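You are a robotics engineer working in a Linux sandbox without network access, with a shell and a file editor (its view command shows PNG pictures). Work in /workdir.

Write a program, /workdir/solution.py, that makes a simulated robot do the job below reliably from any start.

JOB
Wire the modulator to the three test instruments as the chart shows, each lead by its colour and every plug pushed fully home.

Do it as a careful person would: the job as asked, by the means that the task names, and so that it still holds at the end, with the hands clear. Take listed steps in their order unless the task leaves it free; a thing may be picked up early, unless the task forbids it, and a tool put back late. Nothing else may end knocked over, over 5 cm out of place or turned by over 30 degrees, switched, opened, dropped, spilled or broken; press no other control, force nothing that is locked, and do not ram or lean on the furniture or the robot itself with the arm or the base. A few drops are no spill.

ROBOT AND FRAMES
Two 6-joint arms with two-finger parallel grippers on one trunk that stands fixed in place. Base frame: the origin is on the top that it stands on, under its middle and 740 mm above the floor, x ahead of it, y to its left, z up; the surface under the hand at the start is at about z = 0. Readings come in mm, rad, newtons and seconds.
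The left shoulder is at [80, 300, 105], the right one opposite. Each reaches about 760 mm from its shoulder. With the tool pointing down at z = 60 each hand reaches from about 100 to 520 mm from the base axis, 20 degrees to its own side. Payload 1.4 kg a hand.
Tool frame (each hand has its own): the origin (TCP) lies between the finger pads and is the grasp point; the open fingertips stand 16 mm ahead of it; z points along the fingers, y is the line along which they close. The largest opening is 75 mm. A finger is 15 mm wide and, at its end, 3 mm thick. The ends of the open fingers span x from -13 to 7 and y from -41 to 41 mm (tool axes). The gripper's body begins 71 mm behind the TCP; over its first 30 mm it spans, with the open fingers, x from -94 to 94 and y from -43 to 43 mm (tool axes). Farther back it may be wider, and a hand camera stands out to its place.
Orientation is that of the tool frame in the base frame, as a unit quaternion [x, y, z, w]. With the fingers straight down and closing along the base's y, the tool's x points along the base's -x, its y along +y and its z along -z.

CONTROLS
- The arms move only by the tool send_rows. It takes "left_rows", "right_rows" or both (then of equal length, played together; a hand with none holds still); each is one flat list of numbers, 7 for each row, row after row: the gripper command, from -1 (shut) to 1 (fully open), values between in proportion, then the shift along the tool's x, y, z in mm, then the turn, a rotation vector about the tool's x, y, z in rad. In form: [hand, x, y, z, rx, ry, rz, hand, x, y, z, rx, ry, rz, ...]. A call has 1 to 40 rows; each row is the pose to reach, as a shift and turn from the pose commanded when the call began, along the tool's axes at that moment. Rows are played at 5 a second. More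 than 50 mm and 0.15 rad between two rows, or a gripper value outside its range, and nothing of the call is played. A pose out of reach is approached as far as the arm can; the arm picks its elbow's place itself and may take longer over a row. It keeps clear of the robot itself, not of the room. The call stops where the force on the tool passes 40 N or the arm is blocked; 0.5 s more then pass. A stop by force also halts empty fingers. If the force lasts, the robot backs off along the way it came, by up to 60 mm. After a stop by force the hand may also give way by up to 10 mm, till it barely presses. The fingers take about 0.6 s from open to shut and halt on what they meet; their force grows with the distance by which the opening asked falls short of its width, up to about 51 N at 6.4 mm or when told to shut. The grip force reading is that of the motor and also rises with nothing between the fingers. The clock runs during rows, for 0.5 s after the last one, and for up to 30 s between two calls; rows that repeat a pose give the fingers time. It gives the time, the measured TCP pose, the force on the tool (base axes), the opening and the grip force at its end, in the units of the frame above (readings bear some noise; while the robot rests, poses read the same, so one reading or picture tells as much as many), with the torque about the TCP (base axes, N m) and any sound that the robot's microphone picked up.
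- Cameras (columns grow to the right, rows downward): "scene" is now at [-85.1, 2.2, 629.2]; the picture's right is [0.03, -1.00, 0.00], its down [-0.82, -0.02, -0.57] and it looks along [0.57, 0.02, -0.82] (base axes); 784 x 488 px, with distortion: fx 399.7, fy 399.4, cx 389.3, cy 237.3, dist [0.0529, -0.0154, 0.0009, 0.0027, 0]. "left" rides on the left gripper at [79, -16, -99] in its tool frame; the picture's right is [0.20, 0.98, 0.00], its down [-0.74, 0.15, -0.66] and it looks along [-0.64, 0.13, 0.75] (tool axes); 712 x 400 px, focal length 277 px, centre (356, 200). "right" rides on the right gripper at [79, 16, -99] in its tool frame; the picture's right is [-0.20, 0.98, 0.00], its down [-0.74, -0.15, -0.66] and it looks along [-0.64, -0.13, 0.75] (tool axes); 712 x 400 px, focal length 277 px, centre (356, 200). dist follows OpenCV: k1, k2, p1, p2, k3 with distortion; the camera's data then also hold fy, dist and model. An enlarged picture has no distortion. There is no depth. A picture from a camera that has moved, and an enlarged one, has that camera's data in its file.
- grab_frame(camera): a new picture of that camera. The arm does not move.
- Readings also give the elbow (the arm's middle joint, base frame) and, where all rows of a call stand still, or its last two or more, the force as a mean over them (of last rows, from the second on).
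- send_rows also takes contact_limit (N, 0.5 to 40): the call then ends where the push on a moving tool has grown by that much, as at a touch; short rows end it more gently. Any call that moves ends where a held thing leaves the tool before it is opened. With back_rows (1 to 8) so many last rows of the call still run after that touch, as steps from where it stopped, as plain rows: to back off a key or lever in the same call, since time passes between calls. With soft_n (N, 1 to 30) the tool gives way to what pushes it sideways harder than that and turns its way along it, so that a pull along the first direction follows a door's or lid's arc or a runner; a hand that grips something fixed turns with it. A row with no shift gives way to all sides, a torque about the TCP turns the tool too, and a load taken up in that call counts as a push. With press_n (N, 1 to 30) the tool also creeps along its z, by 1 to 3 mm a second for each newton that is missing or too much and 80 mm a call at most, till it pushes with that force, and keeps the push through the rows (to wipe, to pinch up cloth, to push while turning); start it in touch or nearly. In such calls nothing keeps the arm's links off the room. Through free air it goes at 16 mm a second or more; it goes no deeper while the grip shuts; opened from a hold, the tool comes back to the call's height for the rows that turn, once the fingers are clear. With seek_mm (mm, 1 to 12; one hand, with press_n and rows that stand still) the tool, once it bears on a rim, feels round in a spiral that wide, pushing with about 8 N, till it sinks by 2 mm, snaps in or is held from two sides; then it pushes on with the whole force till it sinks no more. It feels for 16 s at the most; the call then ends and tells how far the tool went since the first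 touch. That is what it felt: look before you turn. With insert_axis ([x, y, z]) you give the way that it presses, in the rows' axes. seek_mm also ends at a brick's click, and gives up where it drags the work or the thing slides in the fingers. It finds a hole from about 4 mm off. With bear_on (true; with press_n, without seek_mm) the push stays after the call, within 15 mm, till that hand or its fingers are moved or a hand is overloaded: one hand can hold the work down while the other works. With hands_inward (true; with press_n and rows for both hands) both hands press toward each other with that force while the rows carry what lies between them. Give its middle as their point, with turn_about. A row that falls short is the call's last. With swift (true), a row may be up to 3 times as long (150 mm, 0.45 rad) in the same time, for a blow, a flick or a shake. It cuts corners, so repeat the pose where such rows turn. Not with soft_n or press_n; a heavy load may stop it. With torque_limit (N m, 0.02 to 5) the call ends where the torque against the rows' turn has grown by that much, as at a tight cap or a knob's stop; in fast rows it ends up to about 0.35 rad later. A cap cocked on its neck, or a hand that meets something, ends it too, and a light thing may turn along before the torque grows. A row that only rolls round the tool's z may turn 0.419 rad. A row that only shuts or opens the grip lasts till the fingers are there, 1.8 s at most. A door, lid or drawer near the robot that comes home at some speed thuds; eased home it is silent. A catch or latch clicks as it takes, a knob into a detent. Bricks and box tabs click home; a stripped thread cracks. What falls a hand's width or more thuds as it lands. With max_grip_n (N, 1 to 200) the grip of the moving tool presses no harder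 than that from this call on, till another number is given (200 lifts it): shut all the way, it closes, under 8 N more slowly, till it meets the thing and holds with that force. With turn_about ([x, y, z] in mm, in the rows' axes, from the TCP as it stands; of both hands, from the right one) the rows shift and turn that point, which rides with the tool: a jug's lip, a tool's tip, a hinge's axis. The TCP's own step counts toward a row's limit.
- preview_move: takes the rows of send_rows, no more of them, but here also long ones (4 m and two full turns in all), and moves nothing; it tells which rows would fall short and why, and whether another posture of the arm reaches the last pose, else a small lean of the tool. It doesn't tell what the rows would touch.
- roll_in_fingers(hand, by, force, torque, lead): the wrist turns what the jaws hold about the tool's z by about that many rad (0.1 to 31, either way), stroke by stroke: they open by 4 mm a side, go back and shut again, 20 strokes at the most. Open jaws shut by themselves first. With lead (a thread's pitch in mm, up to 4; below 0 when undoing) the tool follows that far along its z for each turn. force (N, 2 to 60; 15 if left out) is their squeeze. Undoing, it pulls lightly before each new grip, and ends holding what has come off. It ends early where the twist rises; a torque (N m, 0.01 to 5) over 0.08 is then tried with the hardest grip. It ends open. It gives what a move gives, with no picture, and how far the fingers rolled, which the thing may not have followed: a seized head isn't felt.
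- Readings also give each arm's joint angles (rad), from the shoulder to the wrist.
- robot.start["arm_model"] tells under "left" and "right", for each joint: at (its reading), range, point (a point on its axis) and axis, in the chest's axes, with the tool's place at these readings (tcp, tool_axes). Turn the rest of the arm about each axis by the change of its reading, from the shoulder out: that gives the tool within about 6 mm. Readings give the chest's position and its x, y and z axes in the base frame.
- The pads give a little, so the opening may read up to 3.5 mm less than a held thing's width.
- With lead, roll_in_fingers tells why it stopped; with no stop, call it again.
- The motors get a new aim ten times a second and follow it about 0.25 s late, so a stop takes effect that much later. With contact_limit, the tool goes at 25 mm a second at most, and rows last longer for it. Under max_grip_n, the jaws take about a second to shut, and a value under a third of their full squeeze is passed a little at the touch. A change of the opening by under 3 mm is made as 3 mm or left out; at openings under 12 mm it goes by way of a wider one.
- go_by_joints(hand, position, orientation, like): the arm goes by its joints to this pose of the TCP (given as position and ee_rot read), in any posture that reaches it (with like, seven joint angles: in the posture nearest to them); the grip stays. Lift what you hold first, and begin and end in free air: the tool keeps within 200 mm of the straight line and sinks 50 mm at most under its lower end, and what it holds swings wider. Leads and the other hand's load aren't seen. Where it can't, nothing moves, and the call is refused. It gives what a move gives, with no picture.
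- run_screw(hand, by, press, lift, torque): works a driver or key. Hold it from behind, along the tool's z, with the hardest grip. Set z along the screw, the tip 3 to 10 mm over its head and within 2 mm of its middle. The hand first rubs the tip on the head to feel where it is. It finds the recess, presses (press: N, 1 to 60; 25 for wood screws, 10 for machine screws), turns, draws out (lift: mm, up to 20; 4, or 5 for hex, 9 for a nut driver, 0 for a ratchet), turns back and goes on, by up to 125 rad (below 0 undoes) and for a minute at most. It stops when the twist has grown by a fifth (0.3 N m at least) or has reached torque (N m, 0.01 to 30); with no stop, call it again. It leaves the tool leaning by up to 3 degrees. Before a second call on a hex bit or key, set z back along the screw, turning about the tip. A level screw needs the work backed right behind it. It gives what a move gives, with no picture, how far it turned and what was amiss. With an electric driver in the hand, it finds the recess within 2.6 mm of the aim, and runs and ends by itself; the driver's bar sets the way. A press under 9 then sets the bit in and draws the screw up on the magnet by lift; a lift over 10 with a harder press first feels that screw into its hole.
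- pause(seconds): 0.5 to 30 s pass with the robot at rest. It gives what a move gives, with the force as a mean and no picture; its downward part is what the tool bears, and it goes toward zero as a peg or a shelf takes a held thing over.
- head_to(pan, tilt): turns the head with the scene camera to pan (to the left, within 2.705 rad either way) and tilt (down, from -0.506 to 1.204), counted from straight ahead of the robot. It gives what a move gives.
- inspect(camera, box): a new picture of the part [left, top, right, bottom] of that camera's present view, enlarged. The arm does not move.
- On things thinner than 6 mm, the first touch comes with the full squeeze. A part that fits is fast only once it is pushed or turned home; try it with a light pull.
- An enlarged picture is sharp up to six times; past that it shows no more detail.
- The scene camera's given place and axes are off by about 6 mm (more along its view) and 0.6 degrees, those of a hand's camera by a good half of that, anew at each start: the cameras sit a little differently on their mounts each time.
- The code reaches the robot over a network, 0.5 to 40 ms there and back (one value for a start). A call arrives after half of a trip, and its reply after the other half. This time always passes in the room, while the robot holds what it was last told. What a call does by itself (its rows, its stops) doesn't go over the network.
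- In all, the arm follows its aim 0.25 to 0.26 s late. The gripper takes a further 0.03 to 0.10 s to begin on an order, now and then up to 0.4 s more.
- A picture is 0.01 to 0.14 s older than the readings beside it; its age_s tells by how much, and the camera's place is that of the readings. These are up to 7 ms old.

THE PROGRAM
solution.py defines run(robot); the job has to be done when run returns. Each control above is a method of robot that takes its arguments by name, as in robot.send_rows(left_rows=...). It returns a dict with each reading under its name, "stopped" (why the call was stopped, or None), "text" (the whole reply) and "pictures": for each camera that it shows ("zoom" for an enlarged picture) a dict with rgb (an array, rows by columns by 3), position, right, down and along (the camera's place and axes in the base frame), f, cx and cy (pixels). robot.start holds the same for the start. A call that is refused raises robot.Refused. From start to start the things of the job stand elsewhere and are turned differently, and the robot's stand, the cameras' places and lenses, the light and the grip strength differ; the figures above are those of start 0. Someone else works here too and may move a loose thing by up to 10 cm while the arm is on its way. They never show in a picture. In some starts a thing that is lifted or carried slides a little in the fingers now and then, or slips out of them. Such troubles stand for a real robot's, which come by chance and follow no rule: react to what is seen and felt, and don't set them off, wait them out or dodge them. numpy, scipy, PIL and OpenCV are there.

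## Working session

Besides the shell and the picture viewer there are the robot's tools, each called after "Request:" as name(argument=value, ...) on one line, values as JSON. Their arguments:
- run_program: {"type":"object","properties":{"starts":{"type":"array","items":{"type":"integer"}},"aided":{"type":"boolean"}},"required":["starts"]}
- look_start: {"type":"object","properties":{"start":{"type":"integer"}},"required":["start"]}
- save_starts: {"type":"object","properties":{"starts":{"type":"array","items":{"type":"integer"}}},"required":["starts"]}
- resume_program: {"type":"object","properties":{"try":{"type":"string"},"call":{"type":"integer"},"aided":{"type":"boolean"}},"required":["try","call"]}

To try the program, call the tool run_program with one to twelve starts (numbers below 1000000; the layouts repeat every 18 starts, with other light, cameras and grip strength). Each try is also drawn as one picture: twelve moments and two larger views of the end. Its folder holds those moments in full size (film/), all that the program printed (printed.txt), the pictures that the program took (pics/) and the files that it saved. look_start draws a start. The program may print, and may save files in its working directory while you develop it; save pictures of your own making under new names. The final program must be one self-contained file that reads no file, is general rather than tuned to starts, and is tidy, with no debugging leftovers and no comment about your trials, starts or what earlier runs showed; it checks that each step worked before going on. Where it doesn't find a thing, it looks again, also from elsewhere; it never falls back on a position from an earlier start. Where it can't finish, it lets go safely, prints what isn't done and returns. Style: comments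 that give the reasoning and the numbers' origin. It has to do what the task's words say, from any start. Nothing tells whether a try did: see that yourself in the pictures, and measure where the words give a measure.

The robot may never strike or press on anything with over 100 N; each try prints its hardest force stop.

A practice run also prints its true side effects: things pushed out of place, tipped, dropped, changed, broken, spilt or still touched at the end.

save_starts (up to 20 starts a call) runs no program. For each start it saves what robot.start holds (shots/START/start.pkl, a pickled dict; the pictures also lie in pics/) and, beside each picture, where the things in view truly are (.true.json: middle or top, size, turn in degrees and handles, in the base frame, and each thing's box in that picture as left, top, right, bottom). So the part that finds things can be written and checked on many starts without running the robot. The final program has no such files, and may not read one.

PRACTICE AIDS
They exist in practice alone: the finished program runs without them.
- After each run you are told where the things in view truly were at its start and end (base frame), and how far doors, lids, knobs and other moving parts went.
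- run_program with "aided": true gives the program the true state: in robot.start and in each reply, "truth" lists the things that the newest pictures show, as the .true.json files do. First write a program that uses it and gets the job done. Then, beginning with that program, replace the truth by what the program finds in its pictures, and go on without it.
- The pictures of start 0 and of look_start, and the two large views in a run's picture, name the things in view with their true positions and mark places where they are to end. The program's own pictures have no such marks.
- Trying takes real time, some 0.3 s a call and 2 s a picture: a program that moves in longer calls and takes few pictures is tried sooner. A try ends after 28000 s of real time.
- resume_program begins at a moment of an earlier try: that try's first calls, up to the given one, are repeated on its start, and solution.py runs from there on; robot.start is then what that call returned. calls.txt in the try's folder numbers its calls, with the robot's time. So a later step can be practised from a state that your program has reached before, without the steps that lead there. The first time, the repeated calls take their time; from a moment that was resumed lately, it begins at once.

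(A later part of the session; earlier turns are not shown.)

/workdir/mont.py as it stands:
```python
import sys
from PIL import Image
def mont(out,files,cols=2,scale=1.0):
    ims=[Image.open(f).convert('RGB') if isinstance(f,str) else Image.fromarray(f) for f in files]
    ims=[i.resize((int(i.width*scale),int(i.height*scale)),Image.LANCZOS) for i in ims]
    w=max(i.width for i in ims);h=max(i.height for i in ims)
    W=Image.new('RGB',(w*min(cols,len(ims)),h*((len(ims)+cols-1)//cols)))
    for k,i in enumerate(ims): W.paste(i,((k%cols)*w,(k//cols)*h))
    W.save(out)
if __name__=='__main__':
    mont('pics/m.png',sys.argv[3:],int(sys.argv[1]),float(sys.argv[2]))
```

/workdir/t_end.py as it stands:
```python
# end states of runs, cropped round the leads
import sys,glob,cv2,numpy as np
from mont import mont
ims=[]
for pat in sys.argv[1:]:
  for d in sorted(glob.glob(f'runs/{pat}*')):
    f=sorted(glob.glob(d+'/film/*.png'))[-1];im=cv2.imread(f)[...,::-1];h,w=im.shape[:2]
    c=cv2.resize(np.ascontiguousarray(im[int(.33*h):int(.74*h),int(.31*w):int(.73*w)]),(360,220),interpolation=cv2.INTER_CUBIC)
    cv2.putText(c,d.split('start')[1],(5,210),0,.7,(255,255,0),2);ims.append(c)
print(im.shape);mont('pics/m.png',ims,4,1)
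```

Request:
run_program(starts=[335,353,318,319,320,321,322,323,324,325,326,327])

```text
start 335: the program ran to its end; ended at 567 s after 550 calls; force stops 0; side effects: none; picture: runs/042_start335/film.png
truly, at the start (base frame, mm): yellow lead middle [275.0, 87.0, 3.0]; yellow plug middle [346.0, 311.0, 7.0], turned -33.0 degrees; yellow plug middle [241.0, -146.0, 7.0], turned -173.0 degrees; white lead middle [136.0, 30.0, 3.0]; white plug middle [137.0, 265.0, 7.0], turned -15.0 degrees; white plug middle [174.0, -202.0, 7.0], turned -156.0 degrees; red lead middle [347.0, -79.0, 3.0]; red plug middle [366.0, 153.0, 7.0], turned -20.0 degrees; red plug middle [364.0, -311.0, 7.0], turned -160.0 degrees; black lead middle [205.0, 18.0, 3.0]; black plug middle [225.0, 250.0, 7.0], turned -20.0 degrees; black plug middle [222.0, -214.0, 7.0], turned -161.0 degrees; reject tray middle [345.0, 415.0, 14.0], turned -90.0 degrees; red thumb nut middle [278.0, 542.0, 110.0], turned -90.0 degrees; slotted guard middle [278.0, 600.0, 95.0], turned -90.0 degrees; charger middle [310.0, 600.0, 56.0], turned -90.0 degrees
truly, at the end (base frame, mm): yellow lead middle [274.0, 120.0, 17.0]; yellow plug middle [388.0, 232.0, 40.0], turned -90.0 degrees; yellow plug middle [388.0, 53.0, 40.0], turned -90.0 degrees; white lead middle [268.0, 139.0, 22.0]; white plug middle [388.0, 95.0, 40.0], turned -90.0 degrees; white plug middle [388.0, 176.0, 40.0], turned -90.0 degrees; red lead middle [267.0, -72.0, 19.0]; red plug middle [386.0, 11.0, 40.0], turned -90.0 degrees; red plug middle [386.0, -153.0, 40.0], turned -90.0 degrees; black lead middle [271.0, -135.0, 19.0]; black plug middle [386.0, -31.0, 40.0], turned -90.0 degrees; black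 plug middle [386.0, -234.0, 40.0], turned -90.0 degrees; red thumb nut middle [278.0, 542.0, 110.0], turned -90.0 degrees; spacer sleeve middle [278.0, 542.0, 85.0], turned -90.0 degrees; new capacitor middle [230.0, 450.0, 29.0], turned -90.0 degrees; slotted guard middle [278.0, 600.0, 95.0], turned -90.0 degrees
The yellow lead is in.
The white lead is in.
The red lead is in.
The black lead is in.

start 353: the program ran to its end; ended at 579 s after 567 calls; force stops 0; side effects: none; picture: runs/042_start353/film.png
truly, at the start (base frame, mm): yellow lead middle [275.0, 87.0, 3.0]; yellow plug middle [346.0, 311.0, 7.0], turned -33.0 degrees; yellow plug middle [241.0, -146.0, 7.0], turned -173.0 degrees; white lead middle [136.0, 30.0, 3.0]; white plug middle [137.0, 265.0, 7.0], turned -15.0 degrees; white plug middle [174.0, -202.0, 7.0], turned -156.0 degrees; red lead middle [347.0, -79.0, 3.0]; red plug middle [366.0, 153.0, 7.0], turned -20.0 degrees; red plug middle [364.0, -311.0, 7.0], turned -160.0 degrees; black lead middle [205.0, 18.0, 3.0]; black plug middle [225.0, 250.0, 7.0], turned -20.0 degrees; black plug middle [222.0, -214.0, 7.0], turned -161.0 degrees; reject tray middle [345.0, 415.0, 14.0], turned -90.0 degrees; red thumb nut middle [278.0, 542.0, 110.0], turned -90.0 degrees; spacer sleeve middle [278.0, 542.0, 85.0], turned -90.0 degrees; slotted guard middle [278.0, 600.0, 95.0], turned -90.0 degrees
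truly, at the end (base frame, mm): yellow lead middle [268.0, 136.0, 18.0]; yellow plug middle [388.0, 232.0, 40.0], turned -90.0 degrees; yellow plug middle [388.0, 53.0, 40.0], turned -90.0 degrees; white lead middle [263.0, 139.0, 19.0]; white plug middle [388.0, 176.0, 40.0], turned -90.0 degrees; white plug middle [388.0, 95.0, 40.0], turned -90.0 degrees; red lead middle [269.0, -87.0, 19.0]; red plug middle [386.0, 11.0, 40.0], turned -90.0 degrees; red plug middle [386.0, -153.0, 40.0], turned -90.0 degrees; black lead middle [270.0, -134.0, 20.0]; black plug middle [386.0, -31.0, 40.0], turned -90.0 degrees; black plug middle [386.0, -234.0, 40.0], turned -91.0 degrees; red thumb nut middle [278.0, 542.0, 110.0], turned -90.0 degrees; spacer sleeve middle [278.0, 542.0, 85.0], turned -90.0 degrees; new capacitor middle [230.0, 450.0, 29.0], turned -90.0 degrees; slotted guard middle [278.0, 600.0, 95.0], turned -90.0 degrees
The yellow lead is in.
The white lead is in.
The red lead is in.
The black lead is in.

start 318: the program ran to its end; ended at 650 s after 724 calls; force stops 0; side effects: none; picture: runs/042_start318/film.png
truly, at the start (base frame, mm): yellow lead middle [263.0, -165.0, 3.0]; yellow plug middle [301.0, 67.0, 7.0], turned -25.0 degrees; yellow plug middle [262.0, -400.0, 7.0], turned -165.0 degrees; white lead middle [142.0, -189.0, 3.0]; white plug middle [112.0, 44.0, 7.0], turned -8.0 degrees; red lead middle [208.0, -2.0, 3.0]; red plug middle [178.0, 229.0, 7.0], turned -7.0 degrees; red plug middle [285.0, -221.0, 7.0], turned -142.0 degrees; black lead middle [133.0, -36.0, 3.0]; black plug middle [126.0, 196.0, 7.0], turned -14.0 degrees; black plug middle [177.0, -264.0, 7.0], turned -154.0 degrees; reject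 tray middle [295.0, 365.0, 14.0], turned -90.0 degrees; wiring chart middle [545.0, -94.0, 133.0], turned -90.0 degrees; red thumb nut middle [228.0, 492.0, 110.0], turned -90.0 degrees; spacer sleeve middle [228.0, 492.0, 85.0], turned -90.0 degrees; charger leaflet middle [534.0, 550.0, 133.0], turned -90.0 degrees
truly, at the end (base frame, mm): yellow lead middle [255.0, 61.0, 31.0]; yellow plug middle [338.0, 3.0, 40.0], turned -89.0 degrees; yellow plug middle [338.0, 182.0, 40.0], turned -89.0 degrees; white lead middle [223.0, 91.0, 17.0]; white plug middle [338.0, 45.0, 40.0], turned -90.0 degrees; white plug middle [338.0, 126.0, 40.0], turned -90.0 degrees; red lead middle [217.0, -123.0, 19.0]; red plug middle [336.0, -39.0, 40.0], turned -90.0 degrees; red plug middle [336.0, -203.0, 40.0], turned -90.0 degrees; black lead middle [220.0, -184.0, 18.0]; black plug middle [336.0, -81.0, 40.0], turned -90.0 degrees; black plug middle [336.0, -284.0, 40.0], turned -90.0 degrees; red thumb nut middle [228.0, 492.0, 110.0], turned -90.0 degrees; spacer sleeve middle [228.0, 492.0, 85.0], turned -90.0 degrees; slotted guard middle [228.0, 550.0, 95.0], turned -90.0 degrees; regulator board middle [228.0, 550.0, 79.0], turned -90.0 degrees
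The white plug: out of reach
The yellow lead is in.
The white lead is in.
The red lead is in.
The black lead is in.

start 319: the program ran to its end; ended at 609 s after 663 calls; force stops 0; side effects: none; picture: runs/042_start319/film.png
truly, at the start (base frame, mm): yellow lead middle [364.0, 96.0, 3.0]; yellow plug middle [363.0, 331.0, 7.0], turned -15.0 degrees; yellow plug middle [403.0, -136.0, 7.0], turned -155.0 degrees; white lead middle [198.0, 28.0, 3.0]; white plug middle [223.0, 262.0, 7.0], turned -21.0 degrees; white plug middle [211.0, -207.0, 7.0], turned -162.0 degrees; red lead middle [338.0, 21.0, 3.0]; red plug middle [362.0, 252.0, 7.0], turned -22.0 degrees; red plug middle [351.0, -212.0, 7.0], turned -162.0 degrees; black lead middle [247.0, 124.0, 3.0]; black plug middle [278.0, 355.0, 7.0], turned -23.0 degrees; black plug middle [252.0, -108.0, 7.0], turned -163.0 degrees; reject tray middle [395.0, 465.0, 14.0], turned -90.0 degrees; new capacitor middle [280.0, 500.0, 29.0], turned -90.0 degrees; capacitor holder middle [280.0, 500.0, 6.0], turned -90.0 degrees; red thumb nut middle [328.0, 592.0, 110.0], turned -90.0 degrees
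truly, at the end (base frame, mm): yellow lead middle [319.0, 182.0, 18.0]; yellow plug middle [438.0, 282.0, 40.0], turned -90.0 degrees; yellow plug middle [438.0, 103.0, 40.0], turned -90.0 degrees; white lead middle [313.0, 190.0, 19.0]; white plug middle [438.0, 226.0, 40.0], turned -90.0 degrees; white plug middle [438.0, 145.0, 40.0], turned -90.0 degrees; red lead middle [320.0, -2.0, 26.0]; red plug middle [436.0, -103.0, 40.0], turned -90.0 degrees; red plug middle [436.0, 61.0, 40.0], turned -91.0 degrees; black lead middle [325.0, -88.0, 18.0]; black plug middle [436.0, 19.0, 40.0], turned -90.0 degrees; black plug middle [436.0, -184.0, 40.0], turned -90.0 degrees; red thumb nut middle [328.0, 592.0, 110.0], turned -90.0 degrees; new capacitor middle [280.0, 500.0, 29.0], turned -90.0 degrees; spacer sleeve middle [328.0, 592.0, 85.0], turned -90.0 degrees; capacitor holder middle [280.0, 500.0, 6.0], turned -90.0 degrees
The yellow lead is in.
The white lead is in.
The red lead is in.
The black lead is in.

start 320: the program ran to its end; ended at 754 s after 815 calls; force stops 0; side effects: none; picture: runs/042_start320/film.png
truly, at the start (base frame, mm): yellow lead middle [380.0, -104.0, 4.0]; yellow plug middle [432.0, 125.0, 7.0], turned -28.0 degrees; yellow plug middle [382.0, -337.0, 7.0], turned -164.0 degrees; white lead middle [345.0, 29.0, 3.0]; white plug middle [353.0, 264.0, 7.0], turned -17.0 degrees; white plug middle [376.0, -204.0, 7.0], turned -157.0 degrees; red lead middle [394.0, -41.0, 3.0]; red plug middle [407.0, 191.0, 7.0], turned -20.0 degrees; red plug middle [417.0, -273.0, 7.0], turned -159.0 degrees; black lead middle [216.0, 67.0, 3.0]; black plug middle [211.0, 300.0, 7.0], turned -14.0 degrees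; black plug middle [257.0, -161.0, 7.0], turned -155.0 degrees; reject tray middle [395.0, 415.0, 14.0], turned -90.0 degrees; slotted guard middle [328.0, 600.0, 95.0], turned -90.0 degrees; regulator board middle [328.0, 600.0, 79.0], turned -90.0 degrees; charger middle [360.0, 600.0, 56.0], turned -90.0 degrees
truly, at the end (base frame, mm): yellow lead middle [324.0, 148.0, 21.0]; yellow plug middle [438.0, 53.0, 40.0], turned -90.0 degrees; yellow plug middle [438.0, 232.0, 40.0], turned -90.0 degrees; white lead middle [342.0, 82.0, 17.0]; white plug middle [438.0, 176.0, 40.0], turned -90.0 degrees; white plug middle [438.0, 95.0, 40.0], turned -90.0 degrees; red lead middle [341.0, -53.0, 25.0]; red plug middle [436.0, 11.0, 39.0], turned 92.0 degrees; red plug middle [436.0, -153.0, 40.0], turned 66.0 degrees; black lead middle [328.0, -161.0, 18.0]; black plug middle [436.0, -31.0, 40.0], turned -89.0 degrees; black plug middle [436.0, -234.0, 40.0], turned -90.0 degrees; red thumb nut middle [328.0, 542.0, 110.0], turned -90.0 degrees; spacer sleeve middle [328.0, 542.0, 85.0], turned -90.0 degrees; new capacitor middle [280.0, 450.0, 29.0], turned -90.0 degrees; slotted guard middle [328.0, 600.0, 95.0], turned -90.0 degrees
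The red plug: the plug is not where it was seen
The yellow lead is in.
The white lead is in.
The red lead is in.
The black lead is in.

start 321: the program ran to its end; ended at 631 s after 662 calls; force stops 0; side effects: none; picture: runs/042_start321/film.png
truly, at the start (base frame, mm): yellow lead middle [262.0, -135.0, 4.0]; yellow plug middle [218.0, 87.0, 7.0], turned -20.0 degrees; yellow plug middle [362.0, -349.0, 7.0], turned -144.0 degrees; white lead middle [152.0, -68.0, 3.0]; white plug middle [182.0, 165.0, 7.0], turned -23.0 degrees; white plug middle [159.0, -303.0, 7.0], turned -163.0 degrees; red lead middle [289.0, -24.0, 4.0]; red plug middle [318.0, 203.0, 7.0], turned -24.0 degrees; red plug middle [290.0, -252.0, 7.0], turned -155.0 degrees; black lead middle [238.0, 19.0, 3.0]; black plug middle [271.0, 247.0, 7.0], turned -11.0 degrees; black plug middle [236.0, -206.0, 7.0], turned -157.0 degrees; reject tray middle [345.0, 415.0, 14.0], turned -90.0 degrees; red thumb nut middle [278.0, 542.0, 110.0], turned -90.0 degrees; spacer sleeve middle [278.0, 542.0, 85.0], turned -90.0 degrees; wiring chart middle [602.0, -47.0, 133.0], turned -90.0 degrees
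truly, at the end (base frame, mm): yellow lead middle [270.0, 129.0, 28.0]; yellow plug middle [388.0, 53.0, 40.0], turned -90.0 degrees; yellow plug middle [388.0, 232.0, 40.0], turned -131.0 degrees; white lead middle [263.0, 140.0, 19.0]; white plug middle [388.0, 176.0, 40.0], turned -90.0 degrees; white plug middle [388.0, 95.0, 40.0], turned -90.0 degrees; red lead middle [267.0, -72.0, 19.0]; red plug middle [386.0, 11.0, 40.0], turned -90.0 degrees; red plug middle [386.0, -153.0, 40.0], turned -90.0 degrees; black lead middle [271.0, -135.0, 18.0]; black plug middle [386.0, -31.0, 40.0], turned -90.0 degrees; black plug middle [386.0, -234.0, 40.0], turned -90.0 degrees; red thumb nut middle [278.0, 542.0, 110.0], turned -90.0 degrees; spacer sleeve middle [278.0, 542.0, 85.0], turned -90.0 degrees; new capacitor middle [230.0, 450.0, 29.0], turned -90.0 degrees; slotted guard middle [278.0, 600.0, 95.0], turned -90.0 degrees
The yellow lead is in.
The white lead is in.
The red lead is in.
The black lead is in.

start 322: the program ran to its end; ended at 585 s after 659 calls; force stops 0; side effects: none; picture: runs/042_start322/film.png
truly, at the start (base frame, mm): yellow lead middle [271.0, 6.0, 4.0]; yellow plug middle [238.0, 236.0, 8.0], turned -100.0 degrees; yellow plug middle [265.0, -220.0, 8.0], turned -111.0 degrees; white lead middle [235.0, 1.0, 4.0]; white plug middle [310.0, 223.0, 7.0], turned -32.0 degrees; white plug middle [189.0, -229.0, 7.0], turned -176.0 degrees; red lead middle [330.0, -138.0, 3.0]; red plug middle [388.0, 87.0, 7.0], turned -30.0 degrees; red plug middle [308.0, -370.0, 7.0], turned -171.0 degrees; black lead middle [236.0, -77.0, 3.0]; black plug middle [249.0, 145.0, 7.0], turned -35.0 degrees;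 black plug middle [261.0, -306.0, 7.0], turned -159.0 degrees; reject tray middle [395.0, 365.0, 14.0], turned -90.0 degrees; new capacitor middle [280.0, 400.0, 29.0], turned -90.0 degrees; capacitor holder middle [280.0, 400.0, 6.0], turned -90.0 degrees; slotted guard middle [328.0, 550.0, 95.0], turned -90.0 degrees
truly, at the end (base frame, mm): yellow lead middle [366.0, 121.0, 34.0]; yellow plug middle [438.0, 3.0, 40.0], turned -41.0 degrees; yellow plug middle [438.0, 182.0, 40.0], turned 90.0 degrees; white lead middle [314.0, 83.0, 18.0]; white plug middle [438.0, 126.0, 40.0], turned -90.0 degrees; white plug middle [438.0, 45.0, 40.0], turned -90.0 degrees; red lead middle [317.0, -128.0, 19.0]; red plug middle [436.0, -39.0, 40.0], turned -90.0 degrees; red plug middle [436.0, -203.0, 40.0], turned -90.0 degrees; black lead middle [321.0, -184.0, 19.0]; black plug middle [436.0, -81.0, 40.0], turned -90.0 degrees; black plug middle [436.0, -284.0, 40.0], turned -90.0 degrees; red thumb nut middle [328.0, 492.0, 110.0], turned -90.0 degrees; spacer sleeve middle [328.0, 492.0, 85.0], turned -90.0 degrees; slotted guard middle [328.0, 550.0, 95.0], turned -90.0 degrees; new capacitor middle [280.0, 400.0, 29.0], turned -90.0 degrees
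The yellow lead is in.
The white lead is in.
The red lead is in.
The black lead is in.

start 323: the program ran to its end; ended at 545 s after 593 calls; force stops 0; side effects: none; picture: runs/042_start323/film.png
truly, at the start (base frame, mm): yellow lead middle [252.0, 41.0, 3.0]; yellow plug middle [247.0, 276.0, 7.0], turned -13.0 degrees; yellow plug middle [301.0, -190.0, 7.0], turned -157.0 degrees; white lead middle [251.0, 32.0, 4.0]; white plug middle [333.0, 252.0, 7.0], turned -25.0 degrees; white plug middle [224.0, -191.0, 7.0], turned -159.0 degrees; red lead middle [371.0, -55.0, 3.0]; red plug middle [387.0, 177.0, 7.0], turned -19.0 degrees; red plug middle [393.0, -287.0, 7.0], turned -159.0 degrees; black lead middle [227.0, -36.0, 3.0]; black plug middle [216.0, 196.0, 7.0], turned -14.0 degrees; black plug middle [280.0, -264.0, 7.0], turned -157.0 degrees; reject tray middle [395.0, 415.0, 14.0], turned -90.0 degrees; capacitor holder middle [280.0, 450.0, 6.0], turned -90.0 degrees; slotted guard middle [328.0, 600.0, 95.0], turned -90.0 degrees; regulator board middle [328.0, 600.0, 79.0], turned -90.0 degrees
truly, at the end (base frame, mm): yellow lead middle [321.0, 128.0, 17.0]; yellow plug middle [438.0, 232.0, 40.0], turned -90.0 degrees; yellow plug middle [438.0, 53.0, 40.0], turned -90.0 degrees; white lead middle [313.0, 139.0, 19.0]; white plug middle [438.0, 176.0, 40.0], turned -90.0 degrees; white plug middle [438.0, 95.0, 40.0], turned -90.0 degrees; red lead middle [317.0, -71.0, 19.0]; red plug middle [436.0, 11.0, 40.0], turned -90.0 degrees; red plug middle [436.0, -153.0, 40.0], turned -90.0 degrees; black lead middle [320.0, -135.0, 19.0]; black plug middle [436.0, -31.0, 40.0], turned -89.0 degrees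; black plug middle [436.0, -234.0, 40.0], turned -90.0 degrees; red thumb nut middle [328.0, 542.0, 110.0], turned -90.0 degrees; spacer sleeve middle [328.0, 542.0, 85.0], turned -90.0 degrees; new capacitor middle [280.0, 450.0, 29.0], turned -90.0 degrees; slotted guard middle [328.0, 600.0, 95.0], turned -90.0 degrees
The yellow lead is in.
The white lead is in.
The red lead is in.
The black lead is in.
In doubt: the plug in socket 6 seems to stand out by 1.8 mm.

start 324: the program ran to its end; ended at 544 s after 525 calls; force stops 0; side effects: none; picture: runs/042_start324/film.png
truly, at the start (base frame, mm): yellow lead middle [322.0, -64.0, 3.0]; yellow plug middle [400.0, 158.0, 7.0], turned -34.0 degrees; yellow plug middle [280.0, -293.0, 7.0], turned -172.0 degrees; white lead middle [178.0, 93.0, 3.0]; white plug middle [249.0, 317.0, 7.0], turned -33.0 degrees; white plug middle [145.0, -140.0, 7.0], turned -173.0 degrees; red lead middle [326.0, 89.0, 3.0]; red plug middle [360.0, 318.0, 7.0], turned -22.0 degrees; red plug middle [361.0, -131.0, 7.0], turned -143.0 degrees; black lead middle [290.0, -24.0, 4.0]; black plug middle [280.0, 208.0, 7.0], turned -14.0 degrees; black plug middle [332.0, -255.0, 7.0], turned -159.0 degrees; reject tray middle [395.0, 465.0, 14.0], turned -90.0 degrees; capacitor holder middle [280.0, 500.0, 6.0], turned -90.0 degrees; red thumb nut middle [328.0, 592.0, 110.0], turned -90.0 degrees; spacer sleeve middle [328.0, 592.0, 85.0], turned -90.0 degrees
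truly, at the end (base frame, mm): yellow lead middle [320.0, 182.0, 18.0]; yellow plug middle [438.0, 282.0, 40.0], turned -90.0 degrees; yellow plug middle [438.0, 103.0, 40.0], turned -90.0 degrees; white lead middle [313.0, 186.0, 19.0]; white plug middle [438.0, 226.0, 40.0], turned -90.0 degrees; white plug middle [438.0, 145.0, 40.0], turned -90.0 degrees; red lead middle [327.0, -51.0, 19.0]; red plug middle [436.0, 61.0, 40.0], turned -91.0 degrees; red plug middle [436.0, -103.0, 40.0], turned 36.0 degrees; black lead middle [321.0, -77.0, 19.0]; black plug middle [436.0, 19.0, 40.0], turned -90.0 degrees; black plug middle [436.0, -184.0, 40.0], turned -90.0 degrees; red thumb nut middle [328.0, 592.0, 110.0], turned -90.0 degrees; new capacitor middle [280.0, 500.0, 29.0], turned -90.0 degrees; spacer sleeve middle [328.0, 592.0, 85.0], turned -90.0 degrees; capacitor holder middle [280.0, 500.0, 6.0], turned -90.0 degrees
The yellow lead is in.
The white lead is in.
The red lead is in.
The black lead is in.
In doubt: the plug in socket 6 seems to stand out by 1.6 mm.

start 325: the program ran to its end; ended at 534 s after 554 calls; force stops 0; side effects: none; picture: runs/042_start325/film.png
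truly, at the start (base frame, mm): yellow lead middle [305.0, 103.0, 3.0]; yellow plug middle [332.0, 337.0, 7.0], turned -22.0 degrees; yellow plug middle [317.0, -131.0, 7.0], turned -162.0 degrees; white lead middle [175.0, 120.0, 3.0]; white plug middle [197.0, 354.0, 7.0], turned -21.0 degrees; white plug middle [191.0, -114.0, 7.0], turned -161.0 degrees; red lead middle [345.0, 10.0, 3.0]; red plug middle [361.0, 243.0, 7.0], turned -19.0 degrees; red plug middle [366.0, -221.0, 7.0], turned -159.0 degrees; black lead middle [230.0, 41.0, 3.0]; black plug middle [232.0, 273.0, 7.0], turned -16.0 degrees; black plug middle [265.0, -189.0, 7.0], turned -156.0 degrees; reject tray middle [395.0, 465.0, 14.0], turned -90.0 degrees; capacitor holder middle [280.0, 500.0, 6.0], turned -90.0 degrees; red thumb nut middle [328.0, 592.0, 110.0], turned -90.0 degrees; spacer sleeve middle [328.0, 592.0, 85.0], turned -90.0 degrees
truly, at the end (base frame, mm): yellow lead middle [318.0, 185.0, 18.0]; yellow plug middle [438.0, 282.0, 40.0], turned -90.0 degrees; yellow plug middle [438.0, 103.0, 40.0], turned -90.0 degrees; white lead middle [313.0, 187.0, 19.0]; white plug middle [438.0, 226.0, 40.0], turned -90.0 degrees; white plug middle [438.0, 145.0, 40.0], turned -90.0 degrees; red lead middle [319.0, -6.0, 25.0]; red plug middle [436.0, -103.0, 40.0], turned -90.0 degrees; red plug middle [436.0, 61.0, 40.0], turned -90.0 degrees; black lead middle [328.0, -95.0, 18.0]; black plug middle [436.0, 19.0, 40.0], turned -90.0 degrees; black plug middle [436.0, -184.0, 40.0], turned -90.0 degrees; red thumb nut middle [328.0, 592.0, 110.0], turned -90.0 degrees; new capacitor middle [280.0, 500.0, 29.0], turned -90.0 degrees; spacer sleeve middle [328.0, 592.0, 85.0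], turned -90.0 degrees; capacitor holder middle [280.0, 500.0, 6.0], turned -90.0 degrees
The yellow lead is in.
The white lead is in.
The red lead is in.
The black lead is in.

start 326: the program ran to its end; ended at 534 s after 496 calls; force stops 0; side effects: none; picture: runs/042_start326/film.png
truly, at the start (base frame, mm): yellow lead middle [255.0, -18.0, 4.0]; yellow plug middle [275.0, 216.0, 7.0], turned -17.0 degrees; yellow plug middle [276.0, -251.0, 7.0], turned -160.0 degrees; white lead middle [141.0, -33.0, 3.0]; white plug middle [173.0, 200.0, 7.0], turned -23.0 degrees; white plug middle [148.0, -268.0, 7.0], turned -163.0 degrees; red lead middle [309.0, -96.0, 3.0]; red plug middle [305.0, 137.0, 7.0], turned -14.0 degrees; red plug middle [350.0, -325.0, 7.0], turned -155.0 degrees; black lead middle [253.0, 13.0, 3.0]; black plug middle [220.0, 239.0, 7.0], turned -15.0 degrees; black plug middle [334.0, -206.0, 7.0], turned -148.0 degrees; reject tray middle [345.0, 415.0, 14.0], turned -90.0 degrees; red thumb nut middle [278.0, 542.0, 110.0], turned -90.0 degrees; spacer sleeve middle [278.0, 542.0, 85.0], turned -90.0 degrees; slotted guard middle [278.0, 600.0, 95.0], turned -90.0 degrees
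truly, at the end (base frame, mm): yellow lead middle [270.0, 157.0, 24.0]; yellow plug middle [388.0, 53.0, 40.0], turned -90.0 degrees; yellow plug middle [388.0, 232.0, 40.0], turned -91.0 degrees; white lead middle [264.0, 138.0, 30.0]; white plug middle [388.0, 95.0, 40.0], turned -90.0 degrees; white plug middle [388.0, 176.0, 40.0], turned -90.0 degrees; red lead middle [275.0, -101.0, 20.0]; red plug middle [386.0, 11.0, 40.0], turned -90.0 degrees; red plug middle [386.0, -153.0, 40.0], turned -90.0 degrees; black lead middle [271.0, -127.0, 19.0]; black plug middle [386.0, -31.0, 40.0], turned -90.0 degrees; black plug middle [386.0, -234.0, 40.0], turned -90.0 degrees; red thumb nut middle [278.0, 542.0, 110.0], turned -90.0 degrees; spacer sleeve middle [278.0, 542.0, 85.0], turned -90.0 degrees; new capacitor middle [230.0, 450.0, 29.0], turned -90.0 degrees; slotted guard middle [278.0, 600.0, 95.0], turned -90.0 degrees
The white plug: out of reach
The yellow lead is in.
The white lead is in.
The red lead is in.
The black lead is in.

start 327: the program ran to its end; ended at 614 s after 581 calls; force stops 0; side effects: none; picture: runs/042_start327/film.png
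truly, at the start (base frame, mm): yellow lead middle [386.0, -128.0, 3.0]; yellow plug middle [406.0, 106.0, 7.0], turned -20.0 degrees; yellow plug middle [404.0, -363.0, 7.0], turned -160.0 degrees; white lead middle [348.0, 10.0, 4.0]; white plug middle [325.0, 244.0, 7.0], turned -6.0 degrees; white plug middle [405.0, -219.0, 7.0], turned -152.0 degrees; red lead middle [364.0, -53.0, 4.0]; red plug middle [372.0, 178.0, 7.0], turned -11.0 degrees; red plug middle [394.0, -271.0, 9.0], turned -138.0 degrees; black lead middle [234.0, -63.0, 3.0]; black plug middle [244.0, 169.0, 7.0], turned -18.0 degrees; black plug middle [261.0, -294.0, 7.0], turned -158.0 degrees; reject tray middle [395.0, 365.0, 14.0], turned -90.0 degrees; new capacitor middle [280.0, 400.0, 29.0], turned -90.0 degrees; capacitor holder middle [280.0, 400.0, 6.0], turned -90.0 degrees; spacer sleeve middle [328.0, 492.0, 85.0], turned -90.0 degrees
truly, at the end (base frame, mm): yellow lead middle [324.0, 82.0, 20.0]; yellow plug middle [438.0, 3.0, 40.0], turned -90.0 degrees; yellow plug middle [438.0, 182.0, 40.0], turned -90.0 degrees; white lead middle [318.0, 73.0, 22.0]; white plug middle [438.0, 126.0, 40.0], turned -91.0 degrees; white plug middle [438.0, 45.0, 40.0], turned -90.0 degrees; red lead middle [323.0, -148.0, 20.0]; red plug middle [436.0, -39.0, 40.0], turned -90.0 degrees; red plug middle [436.0, -203.0, 40.0], turned -90.0 degrees; black lead middle [321.0, -184.0, 18.0]; black plug middle [436.0, -81.0, 40.0], turned -90.0 degrees; black plug middle [436.0, -284.0, 40.0], turned -90.0 degrees; red thumb nut middle [328.0, 492.0, 110.0], turned -90.0 degrees; spacer sleeve middle [328.0, 492.0, 85.0], turned -90.0 degrees; slotted guard middle [328.0, 550.0, 95.0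], turned -90.0 degrees; new capacitor middle [280.0, 400.0, 29.0], turned -90.0 degrees
The yellow lead is in.
The white lead is in.
The red lead is in.
The black lead is in.
```

```bash
cd /workdir && python t_end.py 042 && sed -n 1,230p solution.py
```

```text
(400, 640, 3)
"""Wire the modulator to the three test instruments as the chart shows.

The head's camera finds the row of instruments, reads the chart and surveys the leads on the mat. One move
is then chosen and made: a plug goes to its socket, or, where it cannot be taken there from how it lies, it
is first laid elsewhere or drawn out by its cord. Since the leads drag each other about, the mat and the
seated plugs are looked at afresh after every move.

The arms are soft and their readings are off by more than a socket is wide, so each hand's camera measures
the plug before and after the grasp, and steers the pin by the instruments' fronts.
"""

from collections import namedtuple
from itertools import islice, product

import cv2
import numpy as np
from scipy.ndimage import gaussian_filter1d, map_coordinates, median_filter
from scipy.spatial.transform import Rotation


# ---------------------------------------------------------------- poses (4 x 4, mm)

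def turn(rotvec):
    return cv2.Rodrigues(np.asarray(rotvec, float))[0]


def rotvec(R):
    return Rotation.from_matrix(R).as_rotvec()


def pose(p=(0, 0, 0), R=np.eye(3)):
    T = np.eye(4)
    T[:3, :3], T[:3, 3] = R, p
    return T


def flat_pose(x, y, z, yaw=0.0):
    return pose((x, y, z), turn((0, 0, yaw)))


def inv(T):
    return pose(-T[:3, :3].T @ T[:3, 3], T[:3, :3].T)


def apply(T, P):
    return np.asarray(P, float) @ T[:3, :3].T + T[:3, 3]


def shifted(T, d):
    return pose(d) @ T


def heading(T):
    return np.arctan2(T[1, 0], T[0, 0])


def gap(A, B):
    """Distance and angle between two poses."""
    return np.linalg.norm(A[:3, 3] - B[:3, 3]), np.linalg.norm(rotvec(A[:3, :3].T @ B[:3, :3]))


def between(A, B, s):
    w = rotvec(A[:3, :3].T @ B[:3, :3])
    return pose(A[:3, 3] + s * (B[:3, 3] - A[:3, 3]), A[:3, :3] @ turn(s * w))


def unit(v):
    return v / (np.linalg.norm(v, axis=-1, keepdims=True) + 1e-12)


def grid(*ranges):
    return np.array(list(product(*ranges)), float)


def leaning(lean):
    """Tool axes with the fingers leaning forward (+x) by this angle from straight down."""
    return turn((0, -lean, 0)) @ np.diag([-1.0, 1.0, -1.0])


# ---------------------------------------------------------------- pictures

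class View:
    """A picture with its lens. T is the camera's pose in the base frame, as far as it is known."""

    def __init__(self, picture):
        self.rgb = np.asarray(picture["rgb"], np.float32)
        self.size = np.array(self.rgb.shape[1::-1])
        self.f = np.array([picture["f"], picture.get("fy", picture["f"])], float)
        self.centre = np.array([picture["cx"], picture["cy"]], float)
        self.dist = picture.get("dist")
        axes = np.stack([picture["right"], picture["down"], picture["along"]], 1)
        self.T = pose(picture["position"], Rotation.from_matrix(axes).as_matrix())

    def pixels(self, Q):
        """Pixels of points in the camera's frame; those behind the camera land far outside."""
        xy = np.clip(Q[..., :2] / np.maximum(Q[..., 2:], 1e-3), -3, 3)
        if self.dist is not None:
            k1, k2, p1, p2, k3 = self.dist
            x, y = xy[..., 0], xy[..., 1]
            r = np.minimum(x * x + y * y, 3.0)
            s = 1 + r * (k1 + r * (k2 + r * k3))
            xy = np.stack([x * s + 2 * p1 * x * y + p2 * (r + 2 * x * x),
                           y * s + p1 * (r + 2 * y * y) + 2 * p2 * x * y], -1)
        return xy * self.f + self.centre

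    def project(self, P):
        return self.pixels(apply(inv(self.T), P))

    def inside(self, uv, margin=0):
        return ((uv > margin) & (uv < self.size - margin)).all(-1)

    def box_round(self, uv):
        """The smallest part of the picture, of its own shape, that holds these pixels; sharp to six times."""
        low, high = np.clip(uv.min(0), 0, self.size), np.clip(uv.max(0), 0, self.size)
        half = max(((high - low) / self.size).max(), 1 / 6) * self.size / 2
        middle = np.clip((low + high) / 2, half, self.size - half)
        return [int(round(v)) for v in (*(middle - half), *(middle + half))]

    def sample(self, image, P):
        """The image at a grid of points in the base frame."""
        uv = (self.project(P) - 0.5).astype(np.float32)
        return cv2.remap(image, uv[..., 0], uv[..., 1], cv2.INTER_LINEAR)


def blur(image, sigma):
    return cv2.GaussianBlur(np.asarray(image, np.float32), (0, 0), sigma)


def edge_frame(view, C, outline):
    """Pixels and picture normals of an outline (points, tangents, bright sides) at pose C in the camera."""
    P, tangent, bright = outline
    uv = view.pixels(apply(C, P))
    d = view.pixels(apply(C, P + 0.1 * tangent)) - uv
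    n = unit(np.stack([-d[:, 1], d[:, 0]], 1))
    return uv, n * np.sign(((view.pixels(apply(C, P + 0.1 * bright)) - uv) * n).sum(1))[:, None]


def edge_strength(image, uv, n, s):
    """How steeply the image changes at distances s along each normal.

    In an image of one channel only a rise counts. In a colour image any change does, and neighbouring
    profiles are averaged against the grain.
    """
    along = np.arange(-3, 4, 1.5) if image.ndim == 3 else np.zeros(1)
    at = uv[:, None, None] + s[:, None, None] * n[:, None, None] + along[:, None] * n[:, None, None, ::-1] * (-1, 1) - 0.5
    profiles = [map_coordinates(channel, [at[..., 1], at[..., 0]], order=1, cval=np.nan).mean(2)
                for channel in np.atleast_3d(image).transpose(2, 0, 1)]
    slopes = gaussian_filter1d(profiles, 1.5, axis=2, order=1) / (s[1] - s[0])
    return np.sqrt((slopes ** 2).mean(0)) if image.ndim == 3 else slopes[0]


def find_edges(image, uv, n, reach, floor):
    """Along each normal, the clearest edge within reach, to a fraction of a pixel."""
    s = np.arange(-reach - 1, reach + 1.01, 0.25)
    slope = edge_strength(image, uv, n, s)
    seen = np.isfinite(slope).all(1)
    slope = np.nan_to_num(slope)
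    k = np.argmax(slope[:, 4:-4], 1) + 4
    a, b, c = (slope[np.arange(len(k)), k + i] for i in (-1, 0, 1))
    offset = s[k] + 0.125 * (a - c) / np.minimum(a - 2 * b + c, -1e-9)
    return seen & (b > floor) & (b >= a) & (b >= c), uv + n * offset[:, None], seen


def fit_outline(view, image, outline_at, C, prior, sigma, reaches, floor, pivot=(0, 0, 0)):
    """Move a thing's pose in the camera, C, until its outline lies on the picture's edges.

    prior is the pose expected and sigma its spread (three turns about pivot, three shifts, in the
    thing's axes). Returns the pose, and for each outline point whether it lies on an edge and
    whether it is in the picture.
    """
    base = prior @ pose(pivot)
    D = inv(base) @ C @ pose(pivot)
    x = np.r_[rotvec(D[:3, :3]), D[:3, 3]]
    weight = 1 / np.asarray(sigma, float)

    def at(x):
        return base @ pose(x[3:], turn(x[:3])) @ inv(pose(pivot))

    for reach in reaches:
        outline = outline_at(at(x))
        uv, n = edge_frame(view, at(x), outline)
        found, edge, seen = find_edges(image, uv, n, reach, floor)

        def misfit(x):
            return ((view.pixels(apply(at(x), outline[0])) - edge) * n).sum(1)

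        for _ in range(4):
            r = misfit(x)
            J = np.stack([(misfit(x + d) - r) / 1e-4 for d in 1e-4 * np.eye(6)], 1)
            # Cauchy weights; neighbouring points err together, so each counts as good to half the reach.
            w = found / (1 + (4 * r / reach) ** 2) / (reach / 2) ** 2
            x = x - np.linalg.solve(J.T @ (J * w[:, None]) + np.diag(weight ** 2),
                                    J.T @ (w * r) + weight ** 2 * x)
    return at(x), found & (np.abs(misfit(x)) < 0.4 * reaches[-1]), seen


def best_shifts(view, image, outline_at, guesses, reach):
    """For each guessed pose in the camera, the shift across the view that best lays the outline on edges."""
    soft = blur(image, 1.3)
    g = (cv2.Sobel(soft, cv2.CV_32F, 1, 0) + 1j * cv2.Sobel(soft, cv2.CV_32F, 0, 1)) / 8
    # Squaring a direction as a complex number makes a rise and a fall count alike.
    power = 2 if image.ndim == 3 else 1
    g = (g ** 2).mean(2) / ((np.abs(g) ** 2).mean(2) + 0.012 ** 2) if power == 2 else g / (np.abs(g) + 0.02)
    g = np.pad([g.real, g.imag], ((0, 0), (2 * reach, 2 * reach), (2 * reach, 2 * reach))).astype(np.float32)
    results = []
    for C in guesses:
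        outline = outline_at(C)
        uv, n = edge_frame(view, C, outline)
        keep = view.inside(uv, 1 - reach)
        votes = np.zeros((2 * reach + 1,) * 2, np.float32)
        for (u, v), d in zip(uv[keep].astype(int) + reach, (n[keep] @ (1, 1j)) ** power):
            window = g[:, v:v + 2 * reach + 1, u:u + 2 * reach + 1]
            votes += float(d.real) * window[0] + float(d.imag) * window[1]
        v, u = np.array(np.unravel_index(votes.argmax(), votes.shape)) - reach
        depth = apply(C, outline[0][keep])[:, 2].sum() / max(keep.sum(), 1)
        results.append((votes.max(), shifted(C, (*(depth * np.array([u, v]) / view.f), 0))))
    return [C for _, C in sorted(results, key=lambda r: -r[0])]


def brightness(view):
    """Logarithmic, so that an edge is as steep in shade as in light."""
    return np.log(blur(view.rgb[..., 1], 0.6) + 10)


# ---------------------------------------------------------------- the instruments

# The four fronts lie in one plane. Row frame: origin on the mat under the middle of that plane,
# x into the instruments, y to the left. The sizes were measured from pictures of the fronts.
SOCKET_Y = np.array([261, 205, 124, 82, 40, -2, -74, -124, -205, -261], float)
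SOCKET_Z = 40.0
```

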